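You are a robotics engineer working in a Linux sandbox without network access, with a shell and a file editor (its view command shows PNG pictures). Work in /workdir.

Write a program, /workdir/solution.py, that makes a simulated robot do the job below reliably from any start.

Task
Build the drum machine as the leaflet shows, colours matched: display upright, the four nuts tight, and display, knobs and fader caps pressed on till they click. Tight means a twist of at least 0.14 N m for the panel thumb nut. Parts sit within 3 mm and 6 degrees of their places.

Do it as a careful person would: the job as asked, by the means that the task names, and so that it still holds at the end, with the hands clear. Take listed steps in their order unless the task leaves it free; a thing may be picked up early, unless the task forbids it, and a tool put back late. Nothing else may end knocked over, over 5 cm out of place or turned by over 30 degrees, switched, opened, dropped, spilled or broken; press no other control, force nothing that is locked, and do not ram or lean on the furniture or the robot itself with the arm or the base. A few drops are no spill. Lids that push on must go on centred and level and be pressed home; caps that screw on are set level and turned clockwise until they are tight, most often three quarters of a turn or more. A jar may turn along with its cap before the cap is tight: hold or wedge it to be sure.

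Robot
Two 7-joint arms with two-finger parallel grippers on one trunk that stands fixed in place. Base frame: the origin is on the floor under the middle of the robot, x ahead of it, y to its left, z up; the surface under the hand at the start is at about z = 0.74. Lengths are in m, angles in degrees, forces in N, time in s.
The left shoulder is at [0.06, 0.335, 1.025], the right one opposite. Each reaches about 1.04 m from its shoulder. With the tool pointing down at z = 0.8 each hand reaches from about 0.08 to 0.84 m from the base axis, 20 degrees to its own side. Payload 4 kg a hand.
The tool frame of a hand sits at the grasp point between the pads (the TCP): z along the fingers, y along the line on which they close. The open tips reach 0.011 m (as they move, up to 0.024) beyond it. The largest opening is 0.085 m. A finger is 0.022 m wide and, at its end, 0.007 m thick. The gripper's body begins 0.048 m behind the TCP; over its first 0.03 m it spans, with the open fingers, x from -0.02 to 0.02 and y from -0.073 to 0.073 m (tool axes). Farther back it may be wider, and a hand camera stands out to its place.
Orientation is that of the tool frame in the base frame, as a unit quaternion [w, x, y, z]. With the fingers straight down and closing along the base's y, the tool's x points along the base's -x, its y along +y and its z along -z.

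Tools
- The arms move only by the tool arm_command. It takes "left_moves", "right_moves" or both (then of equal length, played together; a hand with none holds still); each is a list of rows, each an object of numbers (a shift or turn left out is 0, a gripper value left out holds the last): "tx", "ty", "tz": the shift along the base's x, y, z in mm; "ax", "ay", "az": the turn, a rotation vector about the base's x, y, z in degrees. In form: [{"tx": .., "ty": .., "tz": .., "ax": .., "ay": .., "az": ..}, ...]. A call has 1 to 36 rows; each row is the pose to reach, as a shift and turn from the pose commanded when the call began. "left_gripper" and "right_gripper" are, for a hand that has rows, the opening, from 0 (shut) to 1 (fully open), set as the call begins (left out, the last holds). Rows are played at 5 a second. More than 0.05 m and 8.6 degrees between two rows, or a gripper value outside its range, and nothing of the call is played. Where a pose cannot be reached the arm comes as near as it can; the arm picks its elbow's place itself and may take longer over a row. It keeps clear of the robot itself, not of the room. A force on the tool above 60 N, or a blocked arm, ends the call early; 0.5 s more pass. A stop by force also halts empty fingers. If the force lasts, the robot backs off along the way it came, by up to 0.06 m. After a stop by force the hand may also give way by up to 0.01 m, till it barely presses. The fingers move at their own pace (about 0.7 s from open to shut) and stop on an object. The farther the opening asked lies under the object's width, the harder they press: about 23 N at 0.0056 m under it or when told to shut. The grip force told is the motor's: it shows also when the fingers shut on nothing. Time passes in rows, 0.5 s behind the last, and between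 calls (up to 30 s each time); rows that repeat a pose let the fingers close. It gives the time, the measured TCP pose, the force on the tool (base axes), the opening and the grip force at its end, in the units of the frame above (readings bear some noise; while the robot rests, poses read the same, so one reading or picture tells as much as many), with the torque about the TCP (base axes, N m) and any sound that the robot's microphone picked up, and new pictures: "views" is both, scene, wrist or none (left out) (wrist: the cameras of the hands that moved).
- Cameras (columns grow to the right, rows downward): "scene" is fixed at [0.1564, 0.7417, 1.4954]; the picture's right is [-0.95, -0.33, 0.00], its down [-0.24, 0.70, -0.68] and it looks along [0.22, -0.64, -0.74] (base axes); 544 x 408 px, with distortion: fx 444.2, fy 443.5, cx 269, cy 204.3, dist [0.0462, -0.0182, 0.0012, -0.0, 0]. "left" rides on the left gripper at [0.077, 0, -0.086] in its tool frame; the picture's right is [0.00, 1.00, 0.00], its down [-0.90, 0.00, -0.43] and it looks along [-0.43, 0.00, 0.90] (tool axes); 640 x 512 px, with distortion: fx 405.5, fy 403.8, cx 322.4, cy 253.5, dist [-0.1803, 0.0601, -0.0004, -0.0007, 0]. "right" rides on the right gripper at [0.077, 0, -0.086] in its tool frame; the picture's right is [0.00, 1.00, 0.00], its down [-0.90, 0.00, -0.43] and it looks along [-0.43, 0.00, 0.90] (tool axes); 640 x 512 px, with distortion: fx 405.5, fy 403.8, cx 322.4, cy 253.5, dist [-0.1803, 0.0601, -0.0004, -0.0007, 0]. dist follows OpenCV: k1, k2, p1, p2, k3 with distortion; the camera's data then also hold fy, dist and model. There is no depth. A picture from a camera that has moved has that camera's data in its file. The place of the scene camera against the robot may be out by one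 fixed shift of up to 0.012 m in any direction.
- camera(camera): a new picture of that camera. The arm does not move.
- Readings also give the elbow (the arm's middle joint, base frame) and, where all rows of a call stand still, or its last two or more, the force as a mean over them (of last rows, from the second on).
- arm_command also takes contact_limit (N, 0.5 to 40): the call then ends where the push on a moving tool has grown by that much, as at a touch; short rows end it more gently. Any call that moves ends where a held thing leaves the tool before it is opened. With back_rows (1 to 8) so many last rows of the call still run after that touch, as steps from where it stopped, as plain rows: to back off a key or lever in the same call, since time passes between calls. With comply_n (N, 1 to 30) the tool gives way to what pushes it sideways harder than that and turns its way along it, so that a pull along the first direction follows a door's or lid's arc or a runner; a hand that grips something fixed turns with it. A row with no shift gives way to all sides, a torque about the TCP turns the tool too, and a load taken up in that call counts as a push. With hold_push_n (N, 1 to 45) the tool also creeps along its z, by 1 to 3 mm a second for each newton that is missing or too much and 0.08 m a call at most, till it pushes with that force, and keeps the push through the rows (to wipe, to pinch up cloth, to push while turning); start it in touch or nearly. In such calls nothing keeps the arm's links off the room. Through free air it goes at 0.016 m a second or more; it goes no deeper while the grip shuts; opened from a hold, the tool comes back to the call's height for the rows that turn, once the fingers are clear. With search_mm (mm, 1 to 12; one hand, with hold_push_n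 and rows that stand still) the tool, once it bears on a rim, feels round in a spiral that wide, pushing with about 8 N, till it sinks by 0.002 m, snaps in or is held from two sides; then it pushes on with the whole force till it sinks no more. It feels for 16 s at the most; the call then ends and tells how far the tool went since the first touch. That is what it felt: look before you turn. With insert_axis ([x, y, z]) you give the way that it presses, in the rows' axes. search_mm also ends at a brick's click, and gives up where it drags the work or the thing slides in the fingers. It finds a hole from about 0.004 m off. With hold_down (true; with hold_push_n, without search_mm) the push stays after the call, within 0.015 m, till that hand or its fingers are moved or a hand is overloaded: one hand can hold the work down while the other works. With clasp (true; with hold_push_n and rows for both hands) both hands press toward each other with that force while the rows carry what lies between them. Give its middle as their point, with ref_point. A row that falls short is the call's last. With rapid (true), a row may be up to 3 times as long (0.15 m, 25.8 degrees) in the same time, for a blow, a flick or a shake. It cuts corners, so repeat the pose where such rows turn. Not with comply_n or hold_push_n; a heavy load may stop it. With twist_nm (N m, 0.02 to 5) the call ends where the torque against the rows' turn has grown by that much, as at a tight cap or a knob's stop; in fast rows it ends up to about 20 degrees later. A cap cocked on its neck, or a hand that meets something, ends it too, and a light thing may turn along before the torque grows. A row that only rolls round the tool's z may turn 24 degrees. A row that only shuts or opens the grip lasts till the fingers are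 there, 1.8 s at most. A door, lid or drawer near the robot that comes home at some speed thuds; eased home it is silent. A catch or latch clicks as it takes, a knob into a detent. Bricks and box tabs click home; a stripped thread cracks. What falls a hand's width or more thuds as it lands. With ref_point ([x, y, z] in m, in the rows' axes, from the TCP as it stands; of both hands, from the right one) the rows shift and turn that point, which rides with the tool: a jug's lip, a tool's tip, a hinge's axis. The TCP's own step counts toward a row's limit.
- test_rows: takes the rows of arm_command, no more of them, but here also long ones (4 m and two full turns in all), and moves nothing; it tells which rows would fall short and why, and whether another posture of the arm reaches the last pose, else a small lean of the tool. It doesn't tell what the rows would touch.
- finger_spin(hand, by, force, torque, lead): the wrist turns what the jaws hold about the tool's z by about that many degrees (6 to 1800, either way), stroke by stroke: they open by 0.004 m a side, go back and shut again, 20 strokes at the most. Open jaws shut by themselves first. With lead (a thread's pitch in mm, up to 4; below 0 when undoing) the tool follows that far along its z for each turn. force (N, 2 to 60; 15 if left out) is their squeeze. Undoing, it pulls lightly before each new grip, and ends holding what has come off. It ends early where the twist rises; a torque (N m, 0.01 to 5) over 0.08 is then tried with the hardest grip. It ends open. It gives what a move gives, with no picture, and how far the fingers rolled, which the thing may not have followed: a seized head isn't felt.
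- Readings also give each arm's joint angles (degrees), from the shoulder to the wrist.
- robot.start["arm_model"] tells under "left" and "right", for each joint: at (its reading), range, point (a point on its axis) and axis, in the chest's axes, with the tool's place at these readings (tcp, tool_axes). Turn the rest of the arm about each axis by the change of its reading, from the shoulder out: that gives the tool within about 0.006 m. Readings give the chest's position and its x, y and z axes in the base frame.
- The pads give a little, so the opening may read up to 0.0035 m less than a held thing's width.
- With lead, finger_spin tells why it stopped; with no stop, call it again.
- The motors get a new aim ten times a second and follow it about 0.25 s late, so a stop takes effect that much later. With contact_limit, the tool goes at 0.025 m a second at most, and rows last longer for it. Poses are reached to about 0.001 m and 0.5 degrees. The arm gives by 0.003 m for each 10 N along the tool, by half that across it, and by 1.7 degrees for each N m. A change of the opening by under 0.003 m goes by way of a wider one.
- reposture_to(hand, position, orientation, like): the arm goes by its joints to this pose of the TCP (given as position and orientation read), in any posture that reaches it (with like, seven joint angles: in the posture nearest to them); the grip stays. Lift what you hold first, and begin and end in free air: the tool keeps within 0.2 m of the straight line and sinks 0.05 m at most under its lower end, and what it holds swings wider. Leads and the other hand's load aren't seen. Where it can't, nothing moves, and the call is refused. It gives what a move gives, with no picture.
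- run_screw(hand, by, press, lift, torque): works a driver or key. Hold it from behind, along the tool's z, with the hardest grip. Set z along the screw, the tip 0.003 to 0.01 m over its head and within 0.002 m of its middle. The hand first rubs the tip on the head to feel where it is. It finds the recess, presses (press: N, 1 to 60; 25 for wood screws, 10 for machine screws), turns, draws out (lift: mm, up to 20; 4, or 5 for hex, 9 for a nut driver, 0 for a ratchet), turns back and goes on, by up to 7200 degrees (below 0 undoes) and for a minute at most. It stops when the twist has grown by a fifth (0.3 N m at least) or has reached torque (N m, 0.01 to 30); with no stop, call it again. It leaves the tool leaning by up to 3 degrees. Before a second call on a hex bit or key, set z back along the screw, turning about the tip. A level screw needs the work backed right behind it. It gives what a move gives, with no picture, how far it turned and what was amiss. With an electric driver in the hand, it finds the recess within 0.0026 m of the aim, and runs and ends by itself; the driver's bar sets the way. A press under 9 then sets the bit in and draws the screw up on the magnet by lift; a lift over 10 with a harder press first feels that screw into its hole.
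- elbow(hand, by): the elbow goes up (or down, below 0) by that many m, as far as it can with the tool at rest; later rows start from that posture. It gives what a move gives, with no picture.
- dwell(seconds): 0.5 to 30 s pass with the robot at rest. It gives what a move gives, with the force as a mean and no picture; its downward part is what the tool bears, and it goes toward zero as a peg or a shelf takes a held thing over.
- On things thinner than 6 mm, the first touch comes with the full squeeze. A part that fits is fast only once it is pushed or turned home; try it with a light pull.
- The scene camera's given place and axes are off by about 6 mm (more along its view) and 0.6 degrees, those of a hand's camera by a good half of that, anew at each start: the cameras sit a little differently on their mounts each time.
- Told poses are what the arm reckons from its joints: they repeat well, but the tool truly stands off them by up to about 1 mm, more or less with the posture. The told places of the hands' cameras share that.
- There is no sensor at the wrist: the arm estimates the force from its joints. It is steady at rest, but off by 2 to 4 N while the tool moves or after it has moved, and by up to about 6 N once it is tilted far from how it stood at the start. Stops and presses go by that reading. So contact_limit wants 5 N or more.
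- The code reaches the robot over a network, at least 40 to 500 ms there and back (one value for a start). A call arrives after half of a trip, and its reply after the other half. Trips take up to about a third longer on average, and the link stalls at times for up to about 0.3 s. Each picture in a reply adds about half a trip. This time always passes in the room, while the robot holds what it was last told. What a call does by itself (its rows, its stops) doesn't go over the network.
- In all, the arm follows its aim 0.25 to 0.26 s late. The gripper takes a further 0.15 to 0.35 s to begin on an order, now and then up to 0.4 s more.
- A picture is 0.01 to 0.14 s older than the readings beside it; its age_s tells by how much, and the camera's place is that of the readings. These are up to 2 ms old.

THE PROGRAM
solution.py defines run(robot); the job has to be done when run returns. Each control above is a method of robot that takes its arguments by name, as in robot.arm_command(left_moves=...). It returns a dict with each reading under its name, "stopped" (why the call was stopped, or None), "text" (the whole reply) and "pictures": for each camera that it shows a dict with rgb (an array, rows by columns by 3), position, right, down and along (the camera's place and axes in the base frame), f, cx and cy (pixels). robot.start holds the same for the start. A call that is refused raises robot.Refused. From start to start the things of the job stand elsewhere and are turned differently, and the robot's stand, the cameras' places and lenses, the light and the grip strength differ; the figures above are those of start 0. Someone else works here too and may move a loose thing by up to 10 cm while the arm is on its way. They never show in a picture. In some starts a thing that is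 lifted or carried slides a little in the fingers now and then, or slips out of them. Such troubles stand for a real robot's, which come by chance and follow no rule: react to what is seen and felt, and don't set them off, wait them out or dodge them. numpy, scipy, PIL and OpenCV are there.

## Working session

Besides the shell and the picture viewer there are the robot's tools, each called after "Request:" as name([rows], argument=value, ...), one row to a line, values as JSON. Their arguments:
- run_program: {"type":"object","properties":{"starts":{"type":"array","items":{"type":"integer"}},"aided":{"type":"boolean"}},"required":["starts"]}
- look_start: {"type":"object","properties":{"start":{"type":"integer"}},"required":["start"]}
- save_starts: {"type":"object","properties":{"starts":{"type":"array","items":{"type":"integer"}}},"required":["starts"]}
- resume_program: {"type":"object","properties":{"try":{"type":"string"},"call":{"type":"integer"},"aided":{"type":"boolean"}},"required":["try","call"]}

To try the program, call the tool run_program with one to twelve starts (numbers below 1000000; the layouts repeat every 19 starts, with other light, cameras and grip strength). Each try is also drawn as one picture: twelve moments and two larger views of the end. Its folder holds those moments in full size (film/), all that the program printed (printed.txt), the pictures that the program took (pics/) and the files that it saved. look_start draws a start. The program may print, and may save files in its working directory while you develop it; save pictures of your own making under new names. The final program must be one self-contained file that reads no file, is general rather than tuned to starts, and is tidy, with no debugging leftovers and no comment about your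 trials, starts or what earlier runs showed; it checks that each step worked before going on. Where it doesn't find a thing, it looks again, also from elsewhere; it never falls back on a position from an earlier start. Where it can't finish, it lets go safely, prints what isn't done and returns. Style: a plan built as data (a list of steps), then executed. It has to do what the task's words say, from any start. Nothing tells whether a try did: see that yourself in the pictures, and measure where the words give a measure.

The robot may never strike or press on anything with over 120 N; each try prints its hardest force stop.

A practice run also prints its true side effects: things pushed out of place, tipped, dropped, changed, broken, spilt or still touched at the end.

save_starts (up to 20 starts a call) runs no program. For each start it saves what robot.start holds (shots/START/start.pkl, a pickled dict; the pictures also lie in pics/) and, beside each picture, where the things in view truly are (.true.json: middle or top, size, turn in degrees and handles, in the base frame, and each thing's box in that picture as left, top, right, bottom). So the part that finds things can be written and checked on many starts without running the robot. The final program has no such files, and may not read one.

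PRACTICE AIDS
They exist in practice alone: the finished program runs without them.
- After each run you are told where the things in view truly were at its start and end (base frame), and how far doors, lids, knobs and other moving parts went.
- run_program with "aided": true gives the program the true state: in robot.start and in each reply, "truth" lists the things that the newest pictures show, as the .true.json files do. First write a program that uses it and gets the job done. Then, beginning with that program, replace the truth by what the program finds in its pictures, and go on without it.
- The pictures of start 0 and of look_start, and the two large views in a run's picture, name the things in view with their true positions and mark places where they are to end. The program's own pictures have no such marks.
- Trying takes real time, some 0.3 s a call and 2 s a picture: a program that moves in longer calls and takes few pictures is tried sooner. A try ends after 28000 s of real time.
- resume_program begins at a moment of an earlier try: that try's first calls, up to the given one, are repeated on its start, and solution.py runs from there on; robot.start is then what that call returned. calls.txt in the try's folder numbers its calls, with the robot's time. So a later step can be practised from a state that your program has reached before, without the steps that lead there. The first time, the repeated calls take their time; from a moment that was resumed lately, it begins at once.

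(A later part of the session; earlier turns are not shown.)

```bash
cd /workdir && cat src/20_shapes.py src/24_colour.py src/30_camera.py src/45_relief.py
```

```text
# ---------------------------------------------------------------- shapes

def oblong(width, depth, x=0.0, y=0.0):
    return np.array([[-1, -1], [1, -1], [1, 1], [-1, 1]]) * [width / 2, depth / 2] + [x, y]


def circle(diameter, x=0.0, y=0.0, corners=32):
    a = np.arange(corners) * 2 * np.pi / corners
    return np.c_[np.cos(a), np.sin(a)] * diameter / 2 + [x, y]


def at_height(outline, z):
    return np.c_[outline, np.full(len(outline), z)] * MM


class Solid:
    """A convex body between two level outlines, in mm. `plain` ones hide things but show no edges."""

    def __init__(self, outline, bottom, top, upper=None, plain=False):
        low, high = at_height(outline, bottom), at_height(outline if upper is None else upper, top)
        low2, high2 = np.roll(low, -1, 0), np.roll(high, -1, 0)
        sides = unit(np.cross(low2 - low, high - low))
        self.corners = np.r_[low, high]
        self.centre = self.corners.mean(0)
        self.radius = np.linalg.norm(self.corners - self.centre, axis=1).max()
        self.normals = np.r_[sides, [Z, -Z]]
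        self.offsets = np.r_[(sides * low).sum(1), top * MM, -bottom * MM]
        self.edges = []
        for i in range(0 if plain else len(low)):
            self.edges += [(low[i], low2[i], sides[i], -Z, False), (high[i], high2[i], sides[i], Z, False),
                           (low[i], high[i], sides[i], sides[i - 1], len(low) > 8)]

    def depth(self, points):
        """How far the points lie inside; negative outside."""
        return (self.offsets - points @ self.normals.T).min(-1)

    def hides(self, points, eye):
        room = self.offsets - 0.00005 - points @ self.normals.T
        rate = (eye - points) @ self.normals.T
        with np.errstate(divide="ignore", invalid="ignore"):
            t = room / rate
        enter = np.where(rate < 0, t, 0).max(1)
        leave = np.where(rate > 0, t, 1).min(1)
        return (np.maximum(enter, 0) < leave) & ~((rate == 0) & (room < 0)).any(1)


class Shape:
    """Solids and flat marks, with points spread along all their edges."""

    def __init__(self, solids, marks=(), spacing=1.5):
        self.solids = solids
        self.marks = [Solid(outline + 1.5 * unit(outline - outline.mean(0)), z - 1, z, plain=True) for outline, z, _ in marks]
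        self.corners = np.concatenate([s.corners for s in solids])
        edges = [e for s in solids for e in s.edges]
        for outline, z, facing in marks:
            ring = at_height(outline, z)
            edges += [(a, b, Z * facing, Z * facing, False) for a, b in zip(ring, np.roll(ring, -1, 0))]
        rows, owed = [], 0.0
        for a, b, first, second, smooth in edges:
            share = np.linalg.norm(b - a) / (spacing * MM)
            if smooth:
                count = max(1, round(share))
            else:
                count = int(owed + share + 0.5)
                owed += share - count
            for k in range(count):
                rows.append(np.r_[a + (b - a) * (k + 0.5) / count, unit(b - a), first, second, smooth])
        rows = np.array(rows)
        self.points, self.along, self.first, self.second = (rows[:, i:i + 3] for i in (0, 3, 6, 9))
        self.smooth = rows[:, 12] > 0

    def hidden(self, points, eye, solids=None):
        hidden = np.zeros(len(points), bool)
        sight = unit(eye - points)
        for solid in solids or self.solids:
            offset = solid.centre - points
            near = np.flatnonzero(~hidden & ((offset ** 2).sum(1) - (offset * sight).sum(1) ** 2 < solid.radius ** 2))
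            if len(near):
                hidden[near] = solid.hides(points[near], eye)
        return hidden

    def visible(self, eye):
        """Indices of the edge points seen from `eye`, and which of them lie on an outline."""
        a = (self.first * (eye - self.points)).sum(1) > 0
        b = (self.second * (eye - self.points)).sum(1) > 0
        index = np.flatnonzero(np.where(self.smooth, a != b, a | b))
        index = index[~self.hidden(self.points[index], eye)]
        return index, (a != b)[index]


# ---------------------------------------------------------------- colours
# A tint is (log red/green, log blue/green); light is log green. A colour cast only shifts them.

UNSEEN, OTHER, BLUE_MAT, WOOD, CREAM, BLACK, RED, ORANGE, YELLOW, GREEN, BLUE = LABELS = range(11)
COLOUR_NAMES = {RED: "red", ORANGE: "orange", YELLOW: "yellow", GREEN: "green", BLUE: "blue"}
BACKDROPS = {BLUE_MAT: (-0.14, 0.10, 0.0), WOOD: (0.11, -0.28, 0.19), CREAM: (0.04, -0.13, 0.33)}
HUES = {RED: (-32, 25), ORANGE: (-68, -32), YELLOW: (-104, -68), GREEN: (-172, -112), BLUE: (95, 160)}


def tint_and_light(rgb):
    logs = np.log(cv2.GaussianBlur(rgb.astype(np.float32), (0, 0), 0.7) + 8)
    return logs[..., [0, 2]] - logs[..., 1:2], logs[..., 1]


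def find_cast(views):
    """The shift of tints under which these pictures of one camera show mat, table and panel."""
    tints = np.concatenate([tint_and_light(v.rgb)[0][v.clear & (v.rgb[..., 1] > 70) & (v.rgb.max(2) < 250)] for v in views])
    bins = np.linspace(-0.41, 0.41, 42)
    counts = [np.histogram2d(*(tints[::7] - known[:2]).T, (bins, bins))[0] for known in BACKDROPS.values()]
    votes = sum(np.sqrt(cv2.GaussianBlur(count, (0, 0), 1.2)) for count in counts)
    casts = np.stack(np.meshgrid(*[bins[1:] - 0.01] * 2, indexing="ij"), -1).reshape(-1, 2)
    return casts[np.argmax(votes.ravel() * np.exp(-0.5 * (casts ** 2).sum(1) / 0.35 ** 2))]


def balance(rgb, clear, cast):
    """Tint and light of each pixel, with the cast taken out and the lit mat at light 0."""
    tint, light = tint_and_light(rgb)
    tint -= cast
    lit = clear & (light > 4.2)
    tints, lights = tint[lit][::7], light[lit][::7]
    levels = np.concatenate([lights[np.linalg.norm(tints - known[:2], axis=1) < 0.06] - known[2] for known in BACKDROPS.values()])
    return tint, light - (np.percentile(levels, 60) if len(levels) > 300 else 4.95)


def label_colours(tint, light):
    labels = np.full(light.shape, OTHER, np.uint8)
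    strength = np.linalg.norm(tint, axis=-1)
    hue = np.degrees(np.arctan2(tint[..., 1], tint[..., 0]))
    distances = np.stack([np.linalg.norm(tint - known[:2], axis=-1) for known in BACKDROPS.values()])
    for k, (label, known) in enumerate(BACKDROPS.items()):
        labels[(distances.argmin(0) == k) & (distances[k] < 0.13) & (light > known[2] - (0.5 if label == CREAM else 1.2))] = label
    labels[(light < -1.25) | ((light < -0.3) & (np.linalg.norm(tint - [0, -0.02], axis=-1) < 0.085))] = BLACK
    for label, (low, high) in HUES.items():
        labels[(hue > low) & (hue <= high) & (strength > {BLUE: 0.34, GREEN: 0.22}.get(label, 0.52))] = label
    return labels


# ---------------------------------------------------------------- pictures and model fitting

class View:
    """One picture of a hand camera, with the camera's place and the fingers that stand in it."""

    def __init__(self, picture, arm):
        self.arm, self.rgb = arm, picture["rgb"]
        self.lens = np.array([[picture["f"], 0, picture["cx"]], [0, picture["fy"], picture["cy"]], [0, 0, 1]])
        self.dist = np.array(picture["dist"], float)
        self.told = camera_frame(picture)
        self.fingers = finger_shape(arm.width)
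        self.tone = cv2.GaussianBlur(16 * np.sqrt(self.rgb.astype(np.float32) + 4), (0, 0), 0.6)

    @property
    def tool(self):
        return self.told @ inverse(self.arm.mount)

    @property
    def pose(self):
        return self.told @ self.arm.mount_error

    @property
    def eye(self):
        return self.pose[:3, 3]

    @cached_property
    def clear(self):
        """The pixels that the gripper leaves free."""
        mask = np.ones(self.rgb.shape[:2], np.uint8)
        for solid in self.fingers.solids:
            ends = carry(inverse(self.pose) @ self.tool, solid.corners)
            points = (ends[:, None, None] + (ends[None] - ends[:, None])[:, :, None] * np.linspace(0, 1, 9)[:, None]).reshape(-1, 3)
            points = points[np.linalg.norm(points[:, :2], axis=1) < 1.5 * points[:, 2]]
            cv2.fillConvexPoly(mask, cv2.convexHull(self.pixels(points).round().astype(np.int32)), 0)
        return cv2.erode(mask, np.ones((9, 9), np.uint8)) > 0

    @cached_property
    def balanced(self):
        return balance(self.rgb, self.clear, self.arm.cast)

    @cached_property
    def labels(self):
        return label_colours(*self.balanced) * self.clear

    def refresh(self):
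        """Drops what was worked out before the camera was calibrated."""
        for name in ("clear", "balanced", "labels"):
            vars(self).pop(name, None)

    def pixels(self, points):
        """Pixels of points that are given in the camera's frame."""
        x, y = np.moveaxis(points[..., :2] / np.maximum(points[..., 2:], 1e-3), -1, 0)
        k1, k2, p1, p2, k3 = self.dist
        r = x * x + y * y
        gain = 1 + r * (k1 + r * (k2 + r * k3))
        bent = np.stack([x * gain + 2 * p1 * x * y + p2 * (r + 2 * x * x), y * gain + p1 * (r + 2 * y * y) + 2 * p2 * x * y], -1)
        return bent * self.lens.diagonal()[:2] + self.lens[:2, 2]

    def project(self, points):
        return self.pixels(carry(inverse(self.pose), points))

    def rays(self, pixels):
        flat = cv2.undistortPointsIter(np.asarray(pixels, float).reshape(-1, 1, 2), self.lens, self.dist, None, None,
                                       (cv2.TERM_CRITERIA_COUNT, 20, 0))[:, 0]
        return unit(np.c_[flat, np.ones(len(flat))]) @ self.pose[:3, :3].T

    def on_level(self, pixels, z):
        rays = self.rays(pixels)
        return self.eye + rays * (z - self.eye[2]) / np.minimum(rays[:, 2:], -1e-3)

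    def aside(self, kind, pose, meant):
        """The way from where a part is meant to be to this pose, less the line of sight, along which one picture tells little."""
        way, sight = carry(pose - meant, kind.middle), unit(carry(meant, kind.middle) - self.eye)
        return way - sight * (sight @ way)

    def in_frame(self, pixels, margin=4):
        size = np.array(self.rgb.shape[1::-1])
        return ((pixels > margin) & (pixels < size - 1 - margin)).all(-1)

    def shows(self, points):
        """Which points lie in the picture and not behind a finger."""
        to_tool = inverse(self.tool)
        return self.in_frame(self.project(points)) & ~self.fingers.hidden(carry(to_tool, points), carry(to_tool, self.eye))

    def labels_at(self, points):
        seen = carry(inverse(self.pose), points)
        pixels = self.pixels(seen)
        inside = self.in_frame(pixels, 1) & (seen[..., 2] > 0.02)
        column, row = np.moveaxis(np.where(inside[..., None], pixels, 0).round().astype(int), -1, 0)
        return self.labels[row, column] * inside

    def sample(self, image, pixels):
        pixels = pixels.astype(np.float32)
        return cv2.remap(image, pixels[..., 0], pixels[..., 1], cv2.INTER_CUBIC, borderMode=cv2.BORDER_REPLICATE)

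    def edges(self, shape, pose, reach, cover=()):
        """Where the picture has edges within `reach` pixels of those of the posed shape."""
        index, outline = shape.visible(carry(inverse(pose), self.eye))
        points = carry(pose, shape.points[index])
        keep = self.in_frame(self.project(points)) if shape is self.fingers else self.shows(points)
        for thing in cover:
            keep &= ~thing.covers(points, self.eye)
        index, outline, points = index[keep], outline[keep], points[keep]
        if not len(index):
            return Edges(self, np.zeros((0, 3)), np.zeros((0, 2)), np.zeros((0, 2)), np.zeros(0), outline)
        pixels = self.project(points)
        along = unit(self.project(points + 1e-4 * shape.along[index] @ pose[:3, :3].T) - pixels)
        across = along[:, ::-1] * [-1, 1]
        steps = np.arange(-reach - 1, reach + 1.01, 0.5)
        line = pixels[:, None] + steps[:, None] * across[:, None]
        profile = sum(self.sample(self.tone, line + k * along[:, None]) for k in (-1, 0, 1)) / 3
        slope = np.linalg.norm(profile[:, 2:] - profile[:, :-2], axis=2)
        before, here, after, steps = slope[:, :-2], slope[:, 1:-1], slope[:, 2:], steps[2:-2]
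        merit = np.where((here >= before) & (here > after), np.minimum(here, 25) * np.exp(-(steps / reach) ** 2), 0)
        best = np.arange(len(index)), merit.argmax(1)
        weight = np.clip((here[best] - 4) / 12, 0, 1) * (merit[best] > 0)
        fine = 0.25 * (before - after)[best] / np.minimum((before - 2 * here + after)[best], -1e-6)
        offset = np.where(weight > 0, steps[best[1]] + fine, 0)
        return Edges(self, shape.points[index], pixels + offset[:, None] * across, across, weight, outline)


@dataclass
class Edges:
    view: View
    points: np.ndarray
    found: np.ndarray
    across: np.ndarray
    weight: np.ndarray
    outline: np.ndarray

    def misses(self, pose, camera=None):
        seen = carry(inverse(self.view.pose if camera is None else camera) @ pose, self.points)
        return ((self.view.pixels(seen) - self.found) * self.across).sum(1)


def camera_frame(picture):
    u, _, vt = np.linalg.svd(np.c_[picture["right"], picture["down"], picture["along"]])
    return frame(u @ vt, picture["position"])


def robust_step(misses, weight, scale, stiffness, drift=0.0):
    """One Gauss-Newton step that discounts outliers; `stiffness` pulls `drift` back to zero."""
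    count = len(stiffness)
    start = misses(np.zeros(count))
    slopes = np.stack([(misses(probe) - start) / 1e-5 for probe in 1e-5 * np.eye(count)], 1)
    step = np.zeros(count)
    for _ in range(4):
        weighted = slopes.T * (weight / (1 + ((start + slopes @ step) / scale) ** 2))
        step = -np.linalg.solve(weighted @ slopes + np.diag(stiffness), weighted @ start + stiffness * drift)
    return step


FREE = np.array([1e4, 1e4, 1e4, 200, 200, 200])
FLAT = np.array([1e4, 1e4, 1e12, 1e10, 1e10, 200])
LEVEL = np.array([1e4, 1e4, 1e4, 1e10, 1e10, 200])
BETWEEN_JAWS = np.array([1e4, 1e4, 1e4, 1e10, 200, 1e10])
WIDE_FIT, CLOSE_FIT = (14, 10, 7, 5, 3, 2, 1.5), (6, 4, 3, 2, 1.5)


def track(views, shape, pose, reaches, stiffness=FREE, cover=(), pivot=None):
    """Fits the shape's edges to the pictures; gives the pose and the share of its edges that were found there.

    The stiffness holds along the axes of `pivot`, or else along the shape's own. `cover` are things that may hide it.
    """
    lever = np.eye(4) if pivot is None else inverse(pose) @ pivot

    def moved(step):
        return nudge(pose @ lever, step) @ inverse(lever)

    for reach in reaches:
        found = [view.edges(shape, pose, reach, cover) for view in views]
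        weight = np.concatenate([e.weight for e in found])
        if weight.sum() < 8:
            return pose, 0.0
        pose = moved(robust_step(lambda step: np.concatenate([e.misses(moved(step)) for e in found]), weight, reach / 3, stiffness))
    misses = np.concatenate([e.misses(pose) for e in found])
    return pose, float(np.mean(weight * np.exp(-0.5 * (misses / 0.7) ** 2)))


def calibrate(arm, views, shape, poses):
    """Finds how the hand's camera truly sits on its mount, from its own fingers and one thing seen from several sides.

    `poses` are the fits of that thing in the single pictures. Gives its pose in all of them together.
    """
    stiffness = np.r_[[5e3] * 3, [2e3] * 3, FREE, [2e8] * 3, [5e5] * 3]
    pose, slack = poses[0], np.zeros(6)
    things = [view.edges(shape, own, 1.5) for view, own in zip(views, poses)]
    for count, reach in enumerate((16, 12, 8, 5, 3, 2, 1.5, 1.5)):
        if count > 3:
            things = [view.edges(shape, pose, reach) for view in views]
        fingers = [view.edges(view.fingers, nudge(view.tool, slack), reach) for view in views]

        def misses(step):
            error, moved = nudge(arm.mount_error, step[:6]), nudge(pose, step[6:12])
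            return np.concatenate([e.misses(moved, e.view.told @ error) for e in things] +
                                  [e.misses(nudge(e.view.tool, slack + step[12:]), e.view.told @ error) for e in fingers])

        weight = np.concatenate([e.weight for e in things] + [e.weight * e.outline for e in fingers])
        drift = np.r_[twist_of(arm.mount_error), np.zeros(6), slack]
        step = robust_step(misses, weight, reach / 3, stiffness, drift)
        arm.mount_error, pose, slack = nudge(arm.mount_error, step[:6]), nudge(pose, step[6:12]), slack + step[12:]
    return pose


# ---------------------------------------------------------------- room for the hand

class Relief:
    """The height of all that is known, seen from above, with a cell for each mm."""

    def __init__(self, bench, without=None, bold=False):
        size = tuple(((AREA[1] - AREA[0]) / MM).round().astype(int)[::-1])
        slope = 2 * bench.STEP * cv2.distanceTransform(bench.clutter.astype(np.uint8), cv2.DIST_L2, 3)
        self.heights = bench.table + cv2.resize(np.where(bench.clutter, np.minimum(0.02 + slope, 0.3), 0), size).astype(np.float32)
        things = [bench.mat, *bench.rests.values(), *bench.known(without)]
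        bodies = [carry(thing.pose, solid.corners) for thing in things for solid in thing.kind.shape.solids]
        for part in bench.parts:
            if part.kind is None and part is not without:
                bodies.append(at_height(circle(1.3 * part.breadth / MM + 4), 14) + part.place)
        for corners in sorted(bodies, key=lambda corners: corners[:, 2].max()):
            outline = cv2.convexHull((16 * (corners[:, 1::-1] - AREA[0, ::-1]) / MM).astype(np.int32))
            cv2.fillConvexPoly(self.heights, outline, float(corners[:, 2].max()), shift=4)
        self.close = (cv2.erode if bold else cv2.dilate)(self.heights, disc(3))
        self.wide = cv2.dilate(self.heights, disc(7 if bold else 15))

    def under(self, points, heights):
        cells = np.clip(((points[..., :2] - AREA[0]) / MM).round().astype(int), 0, np.array(heights.shape) - 1)
        return heights[cells[..., 0], cells[..., 1]]

    def clearance(self, tool, width):
        """How far the hand stays over everything at this pose and opening."""
        fingers, body = (carry(tool, points) for points in finger_skins(round(width / MM)))
        return min((fingers[:, 2] - self.under(fingers, self.close)).min(), (body[:, 2] - self.under(body, self.wide)).min() - 0.004)
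```

```bash
cd /workdir && cat dev/trace.py dev/replay.py dev/dk.py dev/build.sh; ls runs/021_start22 | head -30; wc -l runs/021_start*/log.txt
```

```text
# ---- dev tracing
import pickle as _pickle, sys as _sys, time as _time, traceback as _tb
_now=[0.0,0]; _log=[None]
def note(*a): print(f'[{_now[0]:.0f} #{_now[1]}]',*a,file=_log[0],flush=True)
def ps(T): return f"{np.round(T[:3,3]*1000,1).tolist()} hd{heading(T):.1f} t{tilt(T):.1f}"
class Recorder:
    def __init__(s,robot,path='replies.pkl'):
        s._r,s.start,s.Refused=robot,robot.start,robot.Refused; s.f=open(path,'wb') if path else None
        if s.f: _pickle.dump(robot.start,s.f)
    def __getattr__(s,name):
        def call(**k):
            _now[1]+=1
            try: r=getattr(s._r,name)(**k)
            except s.Refused as e:
                note('REFUSED',name,str(e)[:200]); s.f and _pickle.dump(str(e),s.f); raise
            _now[0]=r['time']
            if s.f: _pickle.dump(dict(r,pictures={c:dict(p,rgb=None) for c,p in r['pictures'].items()}),s.f); s.f.flush()
            h=k.get('hand') or ('left' if 'left_moves' in k else 'right')
            extra=[l.replace(' (left hand)','').replace(' (right hand)','').replace('the force on the tool changed by as much as was asked','touch').split('; the comm')[0][:110] for l in r['text'].split('\n') if l and not l.startswith(('left','right','chest','time','picture'))]
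            opts={a:b for a,b in k.items() if a in('contact_limit','hold_push_n','search_mm','twist_nm')}
            if extra or name!='arm_command' or 'hold_push_n' in k or 'twist_nm' in k: note('   ',name[:9],h,opts or '',np.round(np.array(r[h+'_position'])*1e3,1).tolist(),'F',r[h+'_contact_force'],'w',r[h+'_grip_width'],*(['Tz',r.get(h+'_ft_torque',[0]*3)[2],'j7',round(r[h+'_joint angles'][6])] if 'twist_nm' in k else []),extra)
            return r
        return call
_track=track
def track(views,shape,pose,*a,**k):
    out=_track(views,shape,pose,*a,**k); who=_sys._getframe(1).f_code.co_name
    if who=='<listcomp>': who=_sys._getframe(2).f_code.co_name
    if who=='follow': who=_sys._getframe(2).f_code.co_name+'>deck'
    if who not in('judge','grip_seen','find_large','find_table','tune_camera'): note('   ',who,f's{out[1]:.2f}',ps(inverse(pose)@out[0]))
    return out
def _wrap(cls,name,say):
    f=getattr(cls,name)
    def g(*a,**k):
        r=f(*a,**k); t=say(r,*a); t and note(t); return r
    setattr(cls,name,g)
def _th(t): return 'none' if t is None else f"{COLOUR_NAMES.get(t.colour,'')} {t.kind.name if t.kind else 'patch'} {np.round(t.place*1e3).astype(int).tolist()} t{tilt(t.pose):.0f}"
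_wrap(Sighting,'verdicts',lambda r,s:f"    seen {len(s.views)}v at {np.round(s.place*1e3).astype(int).tolist()}: "+' | '.join(f'{m:.2f} e{e:.2f} {_th(t)}' for m,e,t in r[:2]))
_wrap(Planner,'next_move',lambda m,s,*a:f"  plan {_th(s.thing)}: "+('none' if m is None else f"{m.arm.name} {'seat' if m.seating else 'stage '+ps(m.goal)} cost{m.cost:.1f} w{m.grip.width:.3f}/{m.take.opening:.3f} lean{lean_of(s.thing.pose@m.grip.pose):.0f}"))
_wrap(Hands,'grasp',lambda r,s,m:f"    grasped w{m.arm.width}")
_wrap(Hands,'press',lambda r,s,*a:f'    pressed {r*1e3:.1f}')
_wrap(Hands,'grip_seen',lambda r,s,v:f'    in hand {ps(s.held.grip.pose@inverse(r))}')
_wrap(Builder,'looks_seated',lambda r,*a:'' if r else '    does not look seated')
_wrap(Planner,'removal',lambda m,s:f'  removal {_th(s.thing)}: '+(ps(m.goal) if m else 'none'))
_wrap(Builder,'lower',lambda r,s,seat,m,spin:f"    lowered {r} {ps(inverse(seat.pose(s.bench)@spin)@m.arm.pose@inverse(m.grip.pose))} F{m.arm.force.tolist()}")
_wrap(Rig,'lettering',lambda r,*a:f'  lettering {r}')
_wrap(Rig,'take_stock',lambda r,s:f"  case {ps(s.bench.large[CASE].pose)} stock {len(s.bench.parts)}: "+' '.join(f"{COLOUR_NAMES.get(p.colour,'k')[0]}{p.breadth*1e3:.0f}@{p.place[0]*1e3:.0f},{p.place[1]*1e3:.0f}" for p in s.bench.parts if not p.fitted))
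_wrap(Rig,'tune_camera',lambda r,s,h:f"  cam {np.round(twist_of(s.arms[HANDS.index(h)].mount_error)*[1e3,1e3,1e3,57.3,57.3,57.3],1).tolist()}")
_perform,_run,_init=perform,run,Setback.__init__
def _setback(s,*a): _init(s,*a); note('!! SETBACK',*a)
Setback.__init__=_setback
def perform(b,step):
    note('STEP',step.title)
    ok=_perform(b,step)
    if not ok: note('FAILED STEP',step.title); print('FAILED STEP',step.title)
    return ok or any(w in step.title for w in ('pad','nut','knob','cap','display'))
def run(robot,path='replies.pkl',log='log.txt'):
    _log[0]=open(log,'w') if log else _sys.stdout
    try: _run(Recorder(robot,path))
    finally: note('END cpu',round(_time.process_time())); print('time',_now[0])
"""replay helpers: R=replies('020_start0'); R[n] = reply of call n (0 = start), with pictures"""
import sys,glob,pickle,types,os
os.environ['OMP_NUM_THREADS']=os.environ['OPENBLAS_NUM_THREADS']='1'
sys.path.insert(0,'/workdir/dev')
from dk import *
class replies:
    def __init__(s,run):
        s.run=run; s.all=[]; f=open(f'/workdir/runs/{run}/replies.pkl','rb')
        while True:
            try: s.all.append(pickle.load(f))
            except EOFError: break
        s.files={}
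        for c in ('left','right'):
            fs=sorted(glob.glob(f'/workdir/runs/{run}/pics/*_{c}.png'),key=lambda f:int(os.path.basename(f).split('_')[0]))
            ns=[n for n,r in enumerate(s.all) if not isinstance(r,str) and c in r['pictures']]
            assert len(fs)==len(ns),(len(fs),len(ns))
            s.files.update({(n,c):f for n,f in zip(ns,fs)})
    def __getitem__(s,n):
        r=s.all[n]
        if n and not isinstance(r,str):
            r=dict(r,pictures={c:dict(p,rgb=cv2.imread(s.files[n,c])[:,:,::-1].copy()) for c,p in r['pictures'].items()})
        return r
class Stop(BaseException): pass
class Player:
    """feeds the recorded replies to the program; raises Stop before call `until`"""
    class Refused(Exception): pass
    def __init__(s,run,until): s.R=replies(run); s.start=s.R[0]; s.n=0; s.until=until; s.sent={}
    def __getattr__(s,name):
        def call(**k):
            if s.n+1>=s.until: raise Stop
            s.n+=1; s.sent[s.n]=(name,k); r=s.R[s.n]
            if isinstance(r,str): raise s.Refused(r)
            return r
        return call
def state(run,until):
    """the program of that run, replayed: gives its namespace, builder and player"""
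    src=open(f'/workdir/runs/{run}/solution.py').read().split('# ---- dev tracing')[0]
    m=types.ModuleType('sol'); sys.modules['sol']=m; exec(compile(src,'sol','exec'),m.__dict__)
    p=Player(run,until); b=m.Builder(p)
    try:
        for st in m.make_plan():
            if not m.perform(b,st): break
    except Stop: pass
    return m,b,p
def viewat(R,n,arm):
    r=R[n]; a=types.SimpleNamespace(mount=arm.mount,mount_error=arm.mount_error,cast=arm.cast,name=arm.name,width=r[arm.name+'_grip_width']); return View(r['pictures'][arm.name],a)
def toolat(R,n,h):
    r=R.all[n]; w,x,y,z=r[h+'_orientation']; return frame(Rotation.from_quat([x,y,z,w]).as_matrix(),r[h+'_position'])
import glob,pickle,types,sys
for _f in sorted(glob.glob('/workdir/src/[0-8]*.py')): exec(open(_f).read())
def load(path,fix=None):
    p=pickle.load(open('/workdir/runs/'+path+'.pkl','rb'))
    arm=types.SimpleNamespace(mount=p['mount'],mount_error=p['fix'] if fix is None else fix,width=p['width'],name=p['hand'],cast=p.get('cast',np.zeros(2)))
    return View(p,arm)
def ps(T): return f"{np.round(T[:3,3]*1000,2)} hd {heading(T):.2f} tilt {tilt(T):.2f}"
def draw(v,items,sc=2,box=None,gamma=1):
    im=cv2.resize((255*(v.rgb[:,:,::-1]/255.)**gamma).astype(np.uint8),None,fx=sc,fy=sc,interpolation=cv2.INTER_CUBIC)
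    for shape,pose in items:
        idx,_=shape.visible(carry(inverse(pose),v.eye)); P=carry(pose,shape.points[idx])
        if not len(P): continue
        for u in v.project(P[v.shows(P)]):
            cv2.circle(im,(int(round((u[0]+.5)*sc-.5)),int(round((u[1]+.5)*sc-.5))),0 if sc<4 else 1,(255,0,255),-1)
    if box is not None:
        im=cv2.copyMakeBorder(im,200*sc,200*sc,200*sc,200*sc,0); im=im[(box[1]+200)*sc:(box[3]+200)*sc,(box[0]+200)*sc:(box[2]+200)*sc]
    return im
def around(v,p,r): u=np.clip(v.project(np.array(p)),0,[640,512]).astype(int); return (u[0]-r,u[1]-r,u[0]+r,u[1]+r)
def grid(ims,cols,path='/workdir/view/a.png'):
    H=max(i.shape[0] for i in ims);W=max(i.shape[1] for i in ims)
    ims=[np.pad(i,((0,H-i.shape[0]),(0,W-i.shape[1]),(0,0))) for i in ims]
    while len(ims)%cols: ims.append(np.zeros_like(ims[0]))
    cv2.imwrite(path,np.vstack([np.hstack(ims[i:i+cols]) for i in range(0,len(ims),cols)]))
def fitdims(views,build,P,T,freepose=(),reaches=(3,2,1.5,1.5,1.2),cover=()):
    P=dict(P); keys=list(P)
    for reach in reaches:
        sh=build(**P); obs=[v.edges(sh,T,reach,cover) for v in views]; w=np.concatenate([o.weight for o in obs])
        from scipy.spatial import cKDTree
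        idx=[cKDTree(sh.points).query(o.points)[1] if len(o.points) else np.zeros(0,int) for o in obs]
        def res(x):
            s=build(**{k:P[k]+x[i] for i,k in enumerate(keys)})
            st=np.zeros(6); st[list(freepose)]=x[len(keys):]; Q=nudge(T,st)
            return np.concatenate([((v.project(carry(Q,s.points[i]))-o.found)*o.across).sum(1) for v,i,o in zip(views,idx,obs)])
        x=robust_step(res,w,reach/3,np.r_[[1.]*len(keys),FREE[list(freepose)]])
        for i,k in enumerate(keys): P[k]+=x[i]
        st=np.zeros(6); st[list(freepose)]=x[len(keys):]; T=nudge(T,st)
    print(', '.join(f'{k}={v:.2f}' for k,v in P.items()),'|',ps(T))
    return P,T
PAL=np.array([(90,0,90),(128,128,128),(120,90,60),(110,170,200),(235,245,245),(0,0,0),(0,0,255),(0,128,255),(0,255,255),(0,200,0),(255,0,0)],np.uint8)
def lab(v): im=PAL[v.labels]; im[~v.clear]=(90,0,90); return im
def startview(s,h):
    st=pickle.load(open(f'/workdir/shots/{s}/start.pkl','rb')); return View(st['pictures'][h],Arm(types.SimpleNamespace(start=st),h))

def loadsurvey(run):
    V=[load(f[14:-4]) for f in sorted(glob.glob(f'/workdir/runs/{run}/sv*.pkl'))]
    for h in HANDS:
        W=[v for v in V if v.arm.name==h]; c=find_cast(W)
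        for v in W: v.arm.cast=c
    return V

def loadworld(run):
    V=[load(f[14:-4]) for f in sorted(glob.glob(f'/workdir/runs/{run}/sv*.pkl'))]
    w=pickle.load(open(f'/workdir/runs/{run}/world.pkl','rb'))
    b=Bench(); b.find_table(V)
    for k in (BOARD,PANEL,CASE): b.large[k]=Thing(k,w['large'][k.name])
    b.parts=[Thing(None,shift(*p),c,br) for p,c,br in w['cands']]
    W=[[load(f'{run}/p{n}_{i}') for i in range(3)] for n in range(len(b.parts))]
    return b,V,W
#!/bin/bash
# usage: build.sh [extra dev files appended]   (no argument = the final program)
cd /workdir
cat src/*.py "$@" > solution.py
python3 -m py_compile solution.py
calls.txt
film
film.png
log.txt
pics
printed.txt
replies.pkl
solution.py
   392 runs/021_start22/log.txt
   297 runs/021_start27/log.txt
   275 runs/021_start34/log.txt
   324 runs/021_start36/log.txt
  1288 total
```

```bash
cd /workdir && cat runs/021_start22/printed.txt | cut -c1-220 | head -80
```

```text
fit the rear orange pad: the grip did not take
fit the front orange pad: the pad has slid in the fingers
fit the display: the display is not where it was
fit the rear right nut: no nut of that colour is in sight
fit the rear right nut: no nut of that colour is in sight
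fit the middle fader cap: arm_command was refused: row 11 steps farther than a row can; nothing moved
fit the middle fader cap: arm_command was refused: row 11 steps farther than a row can; nothing moved
fit the middle fader cap: arm_command was refused: row 11 steps farther than a row can; nothing moved
fit the middle fader cap: arm_command was refused: row 11 steps farther than a row can; nothing moved
fit the middle fader cap: arm_command was refused: row 11 steps farther than a row can; nothing moved
fit the middle fader cap: arm_command was refused: row 11 steps farther than a row can; nothing moved
fit the middle fader cap: arm_command was refused: row 11 steps farther than a row can; nothing moved
fit the middle fader cap: arm_command was refused: row 11 steps farther than a row can; nothing moved
fit the middle fader cap: arm_command was refused: row 11 steps farther than a row can; nothing moved
fit the middle fader cap: arm_command was refused: row 11 steps farther than a row can; nothing moved
FAILED STEP fit the middle fader cap
fit the right fader cap: arm_command was refused: row 11 steps farther than a row can; nothing moved
fit the right fader cap: arm_command was refused: row 11 steps farther than a row can; nothing moved
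fit the right fader cap: arm_command was refused: row 11 steps farther than a row can; nothing moved
fit the right fader cap: arm_command was refused: row 11 steps farther than a row can; nothing moved
fit the right fader cap: arm_command was refused: row 11 steps farther than a row can; nothing moved
fit the right fader cap: arm_command was refused: row 11 steps farther than a row can; nothing moved
fit the right fader cap: arm_command was refused: row 11 steps farther than a row can; nothing moved
fit the right fader cap: arm_command was refused: row 11 steps farther than a row can; nothing moved
fit the right fader cap: arm_command was refused: row 11 steps farther than a row can; nothing moved
fit the right fader cap: arm_command was refused: row 11 steps farther than a row can; nothing moved
FAILED STEP fit the right fader cap
While withdrawing: arm_command was refused: row 11 steps farther than a row can; nothing moved
The drum machine is built.
time 2224.7
```

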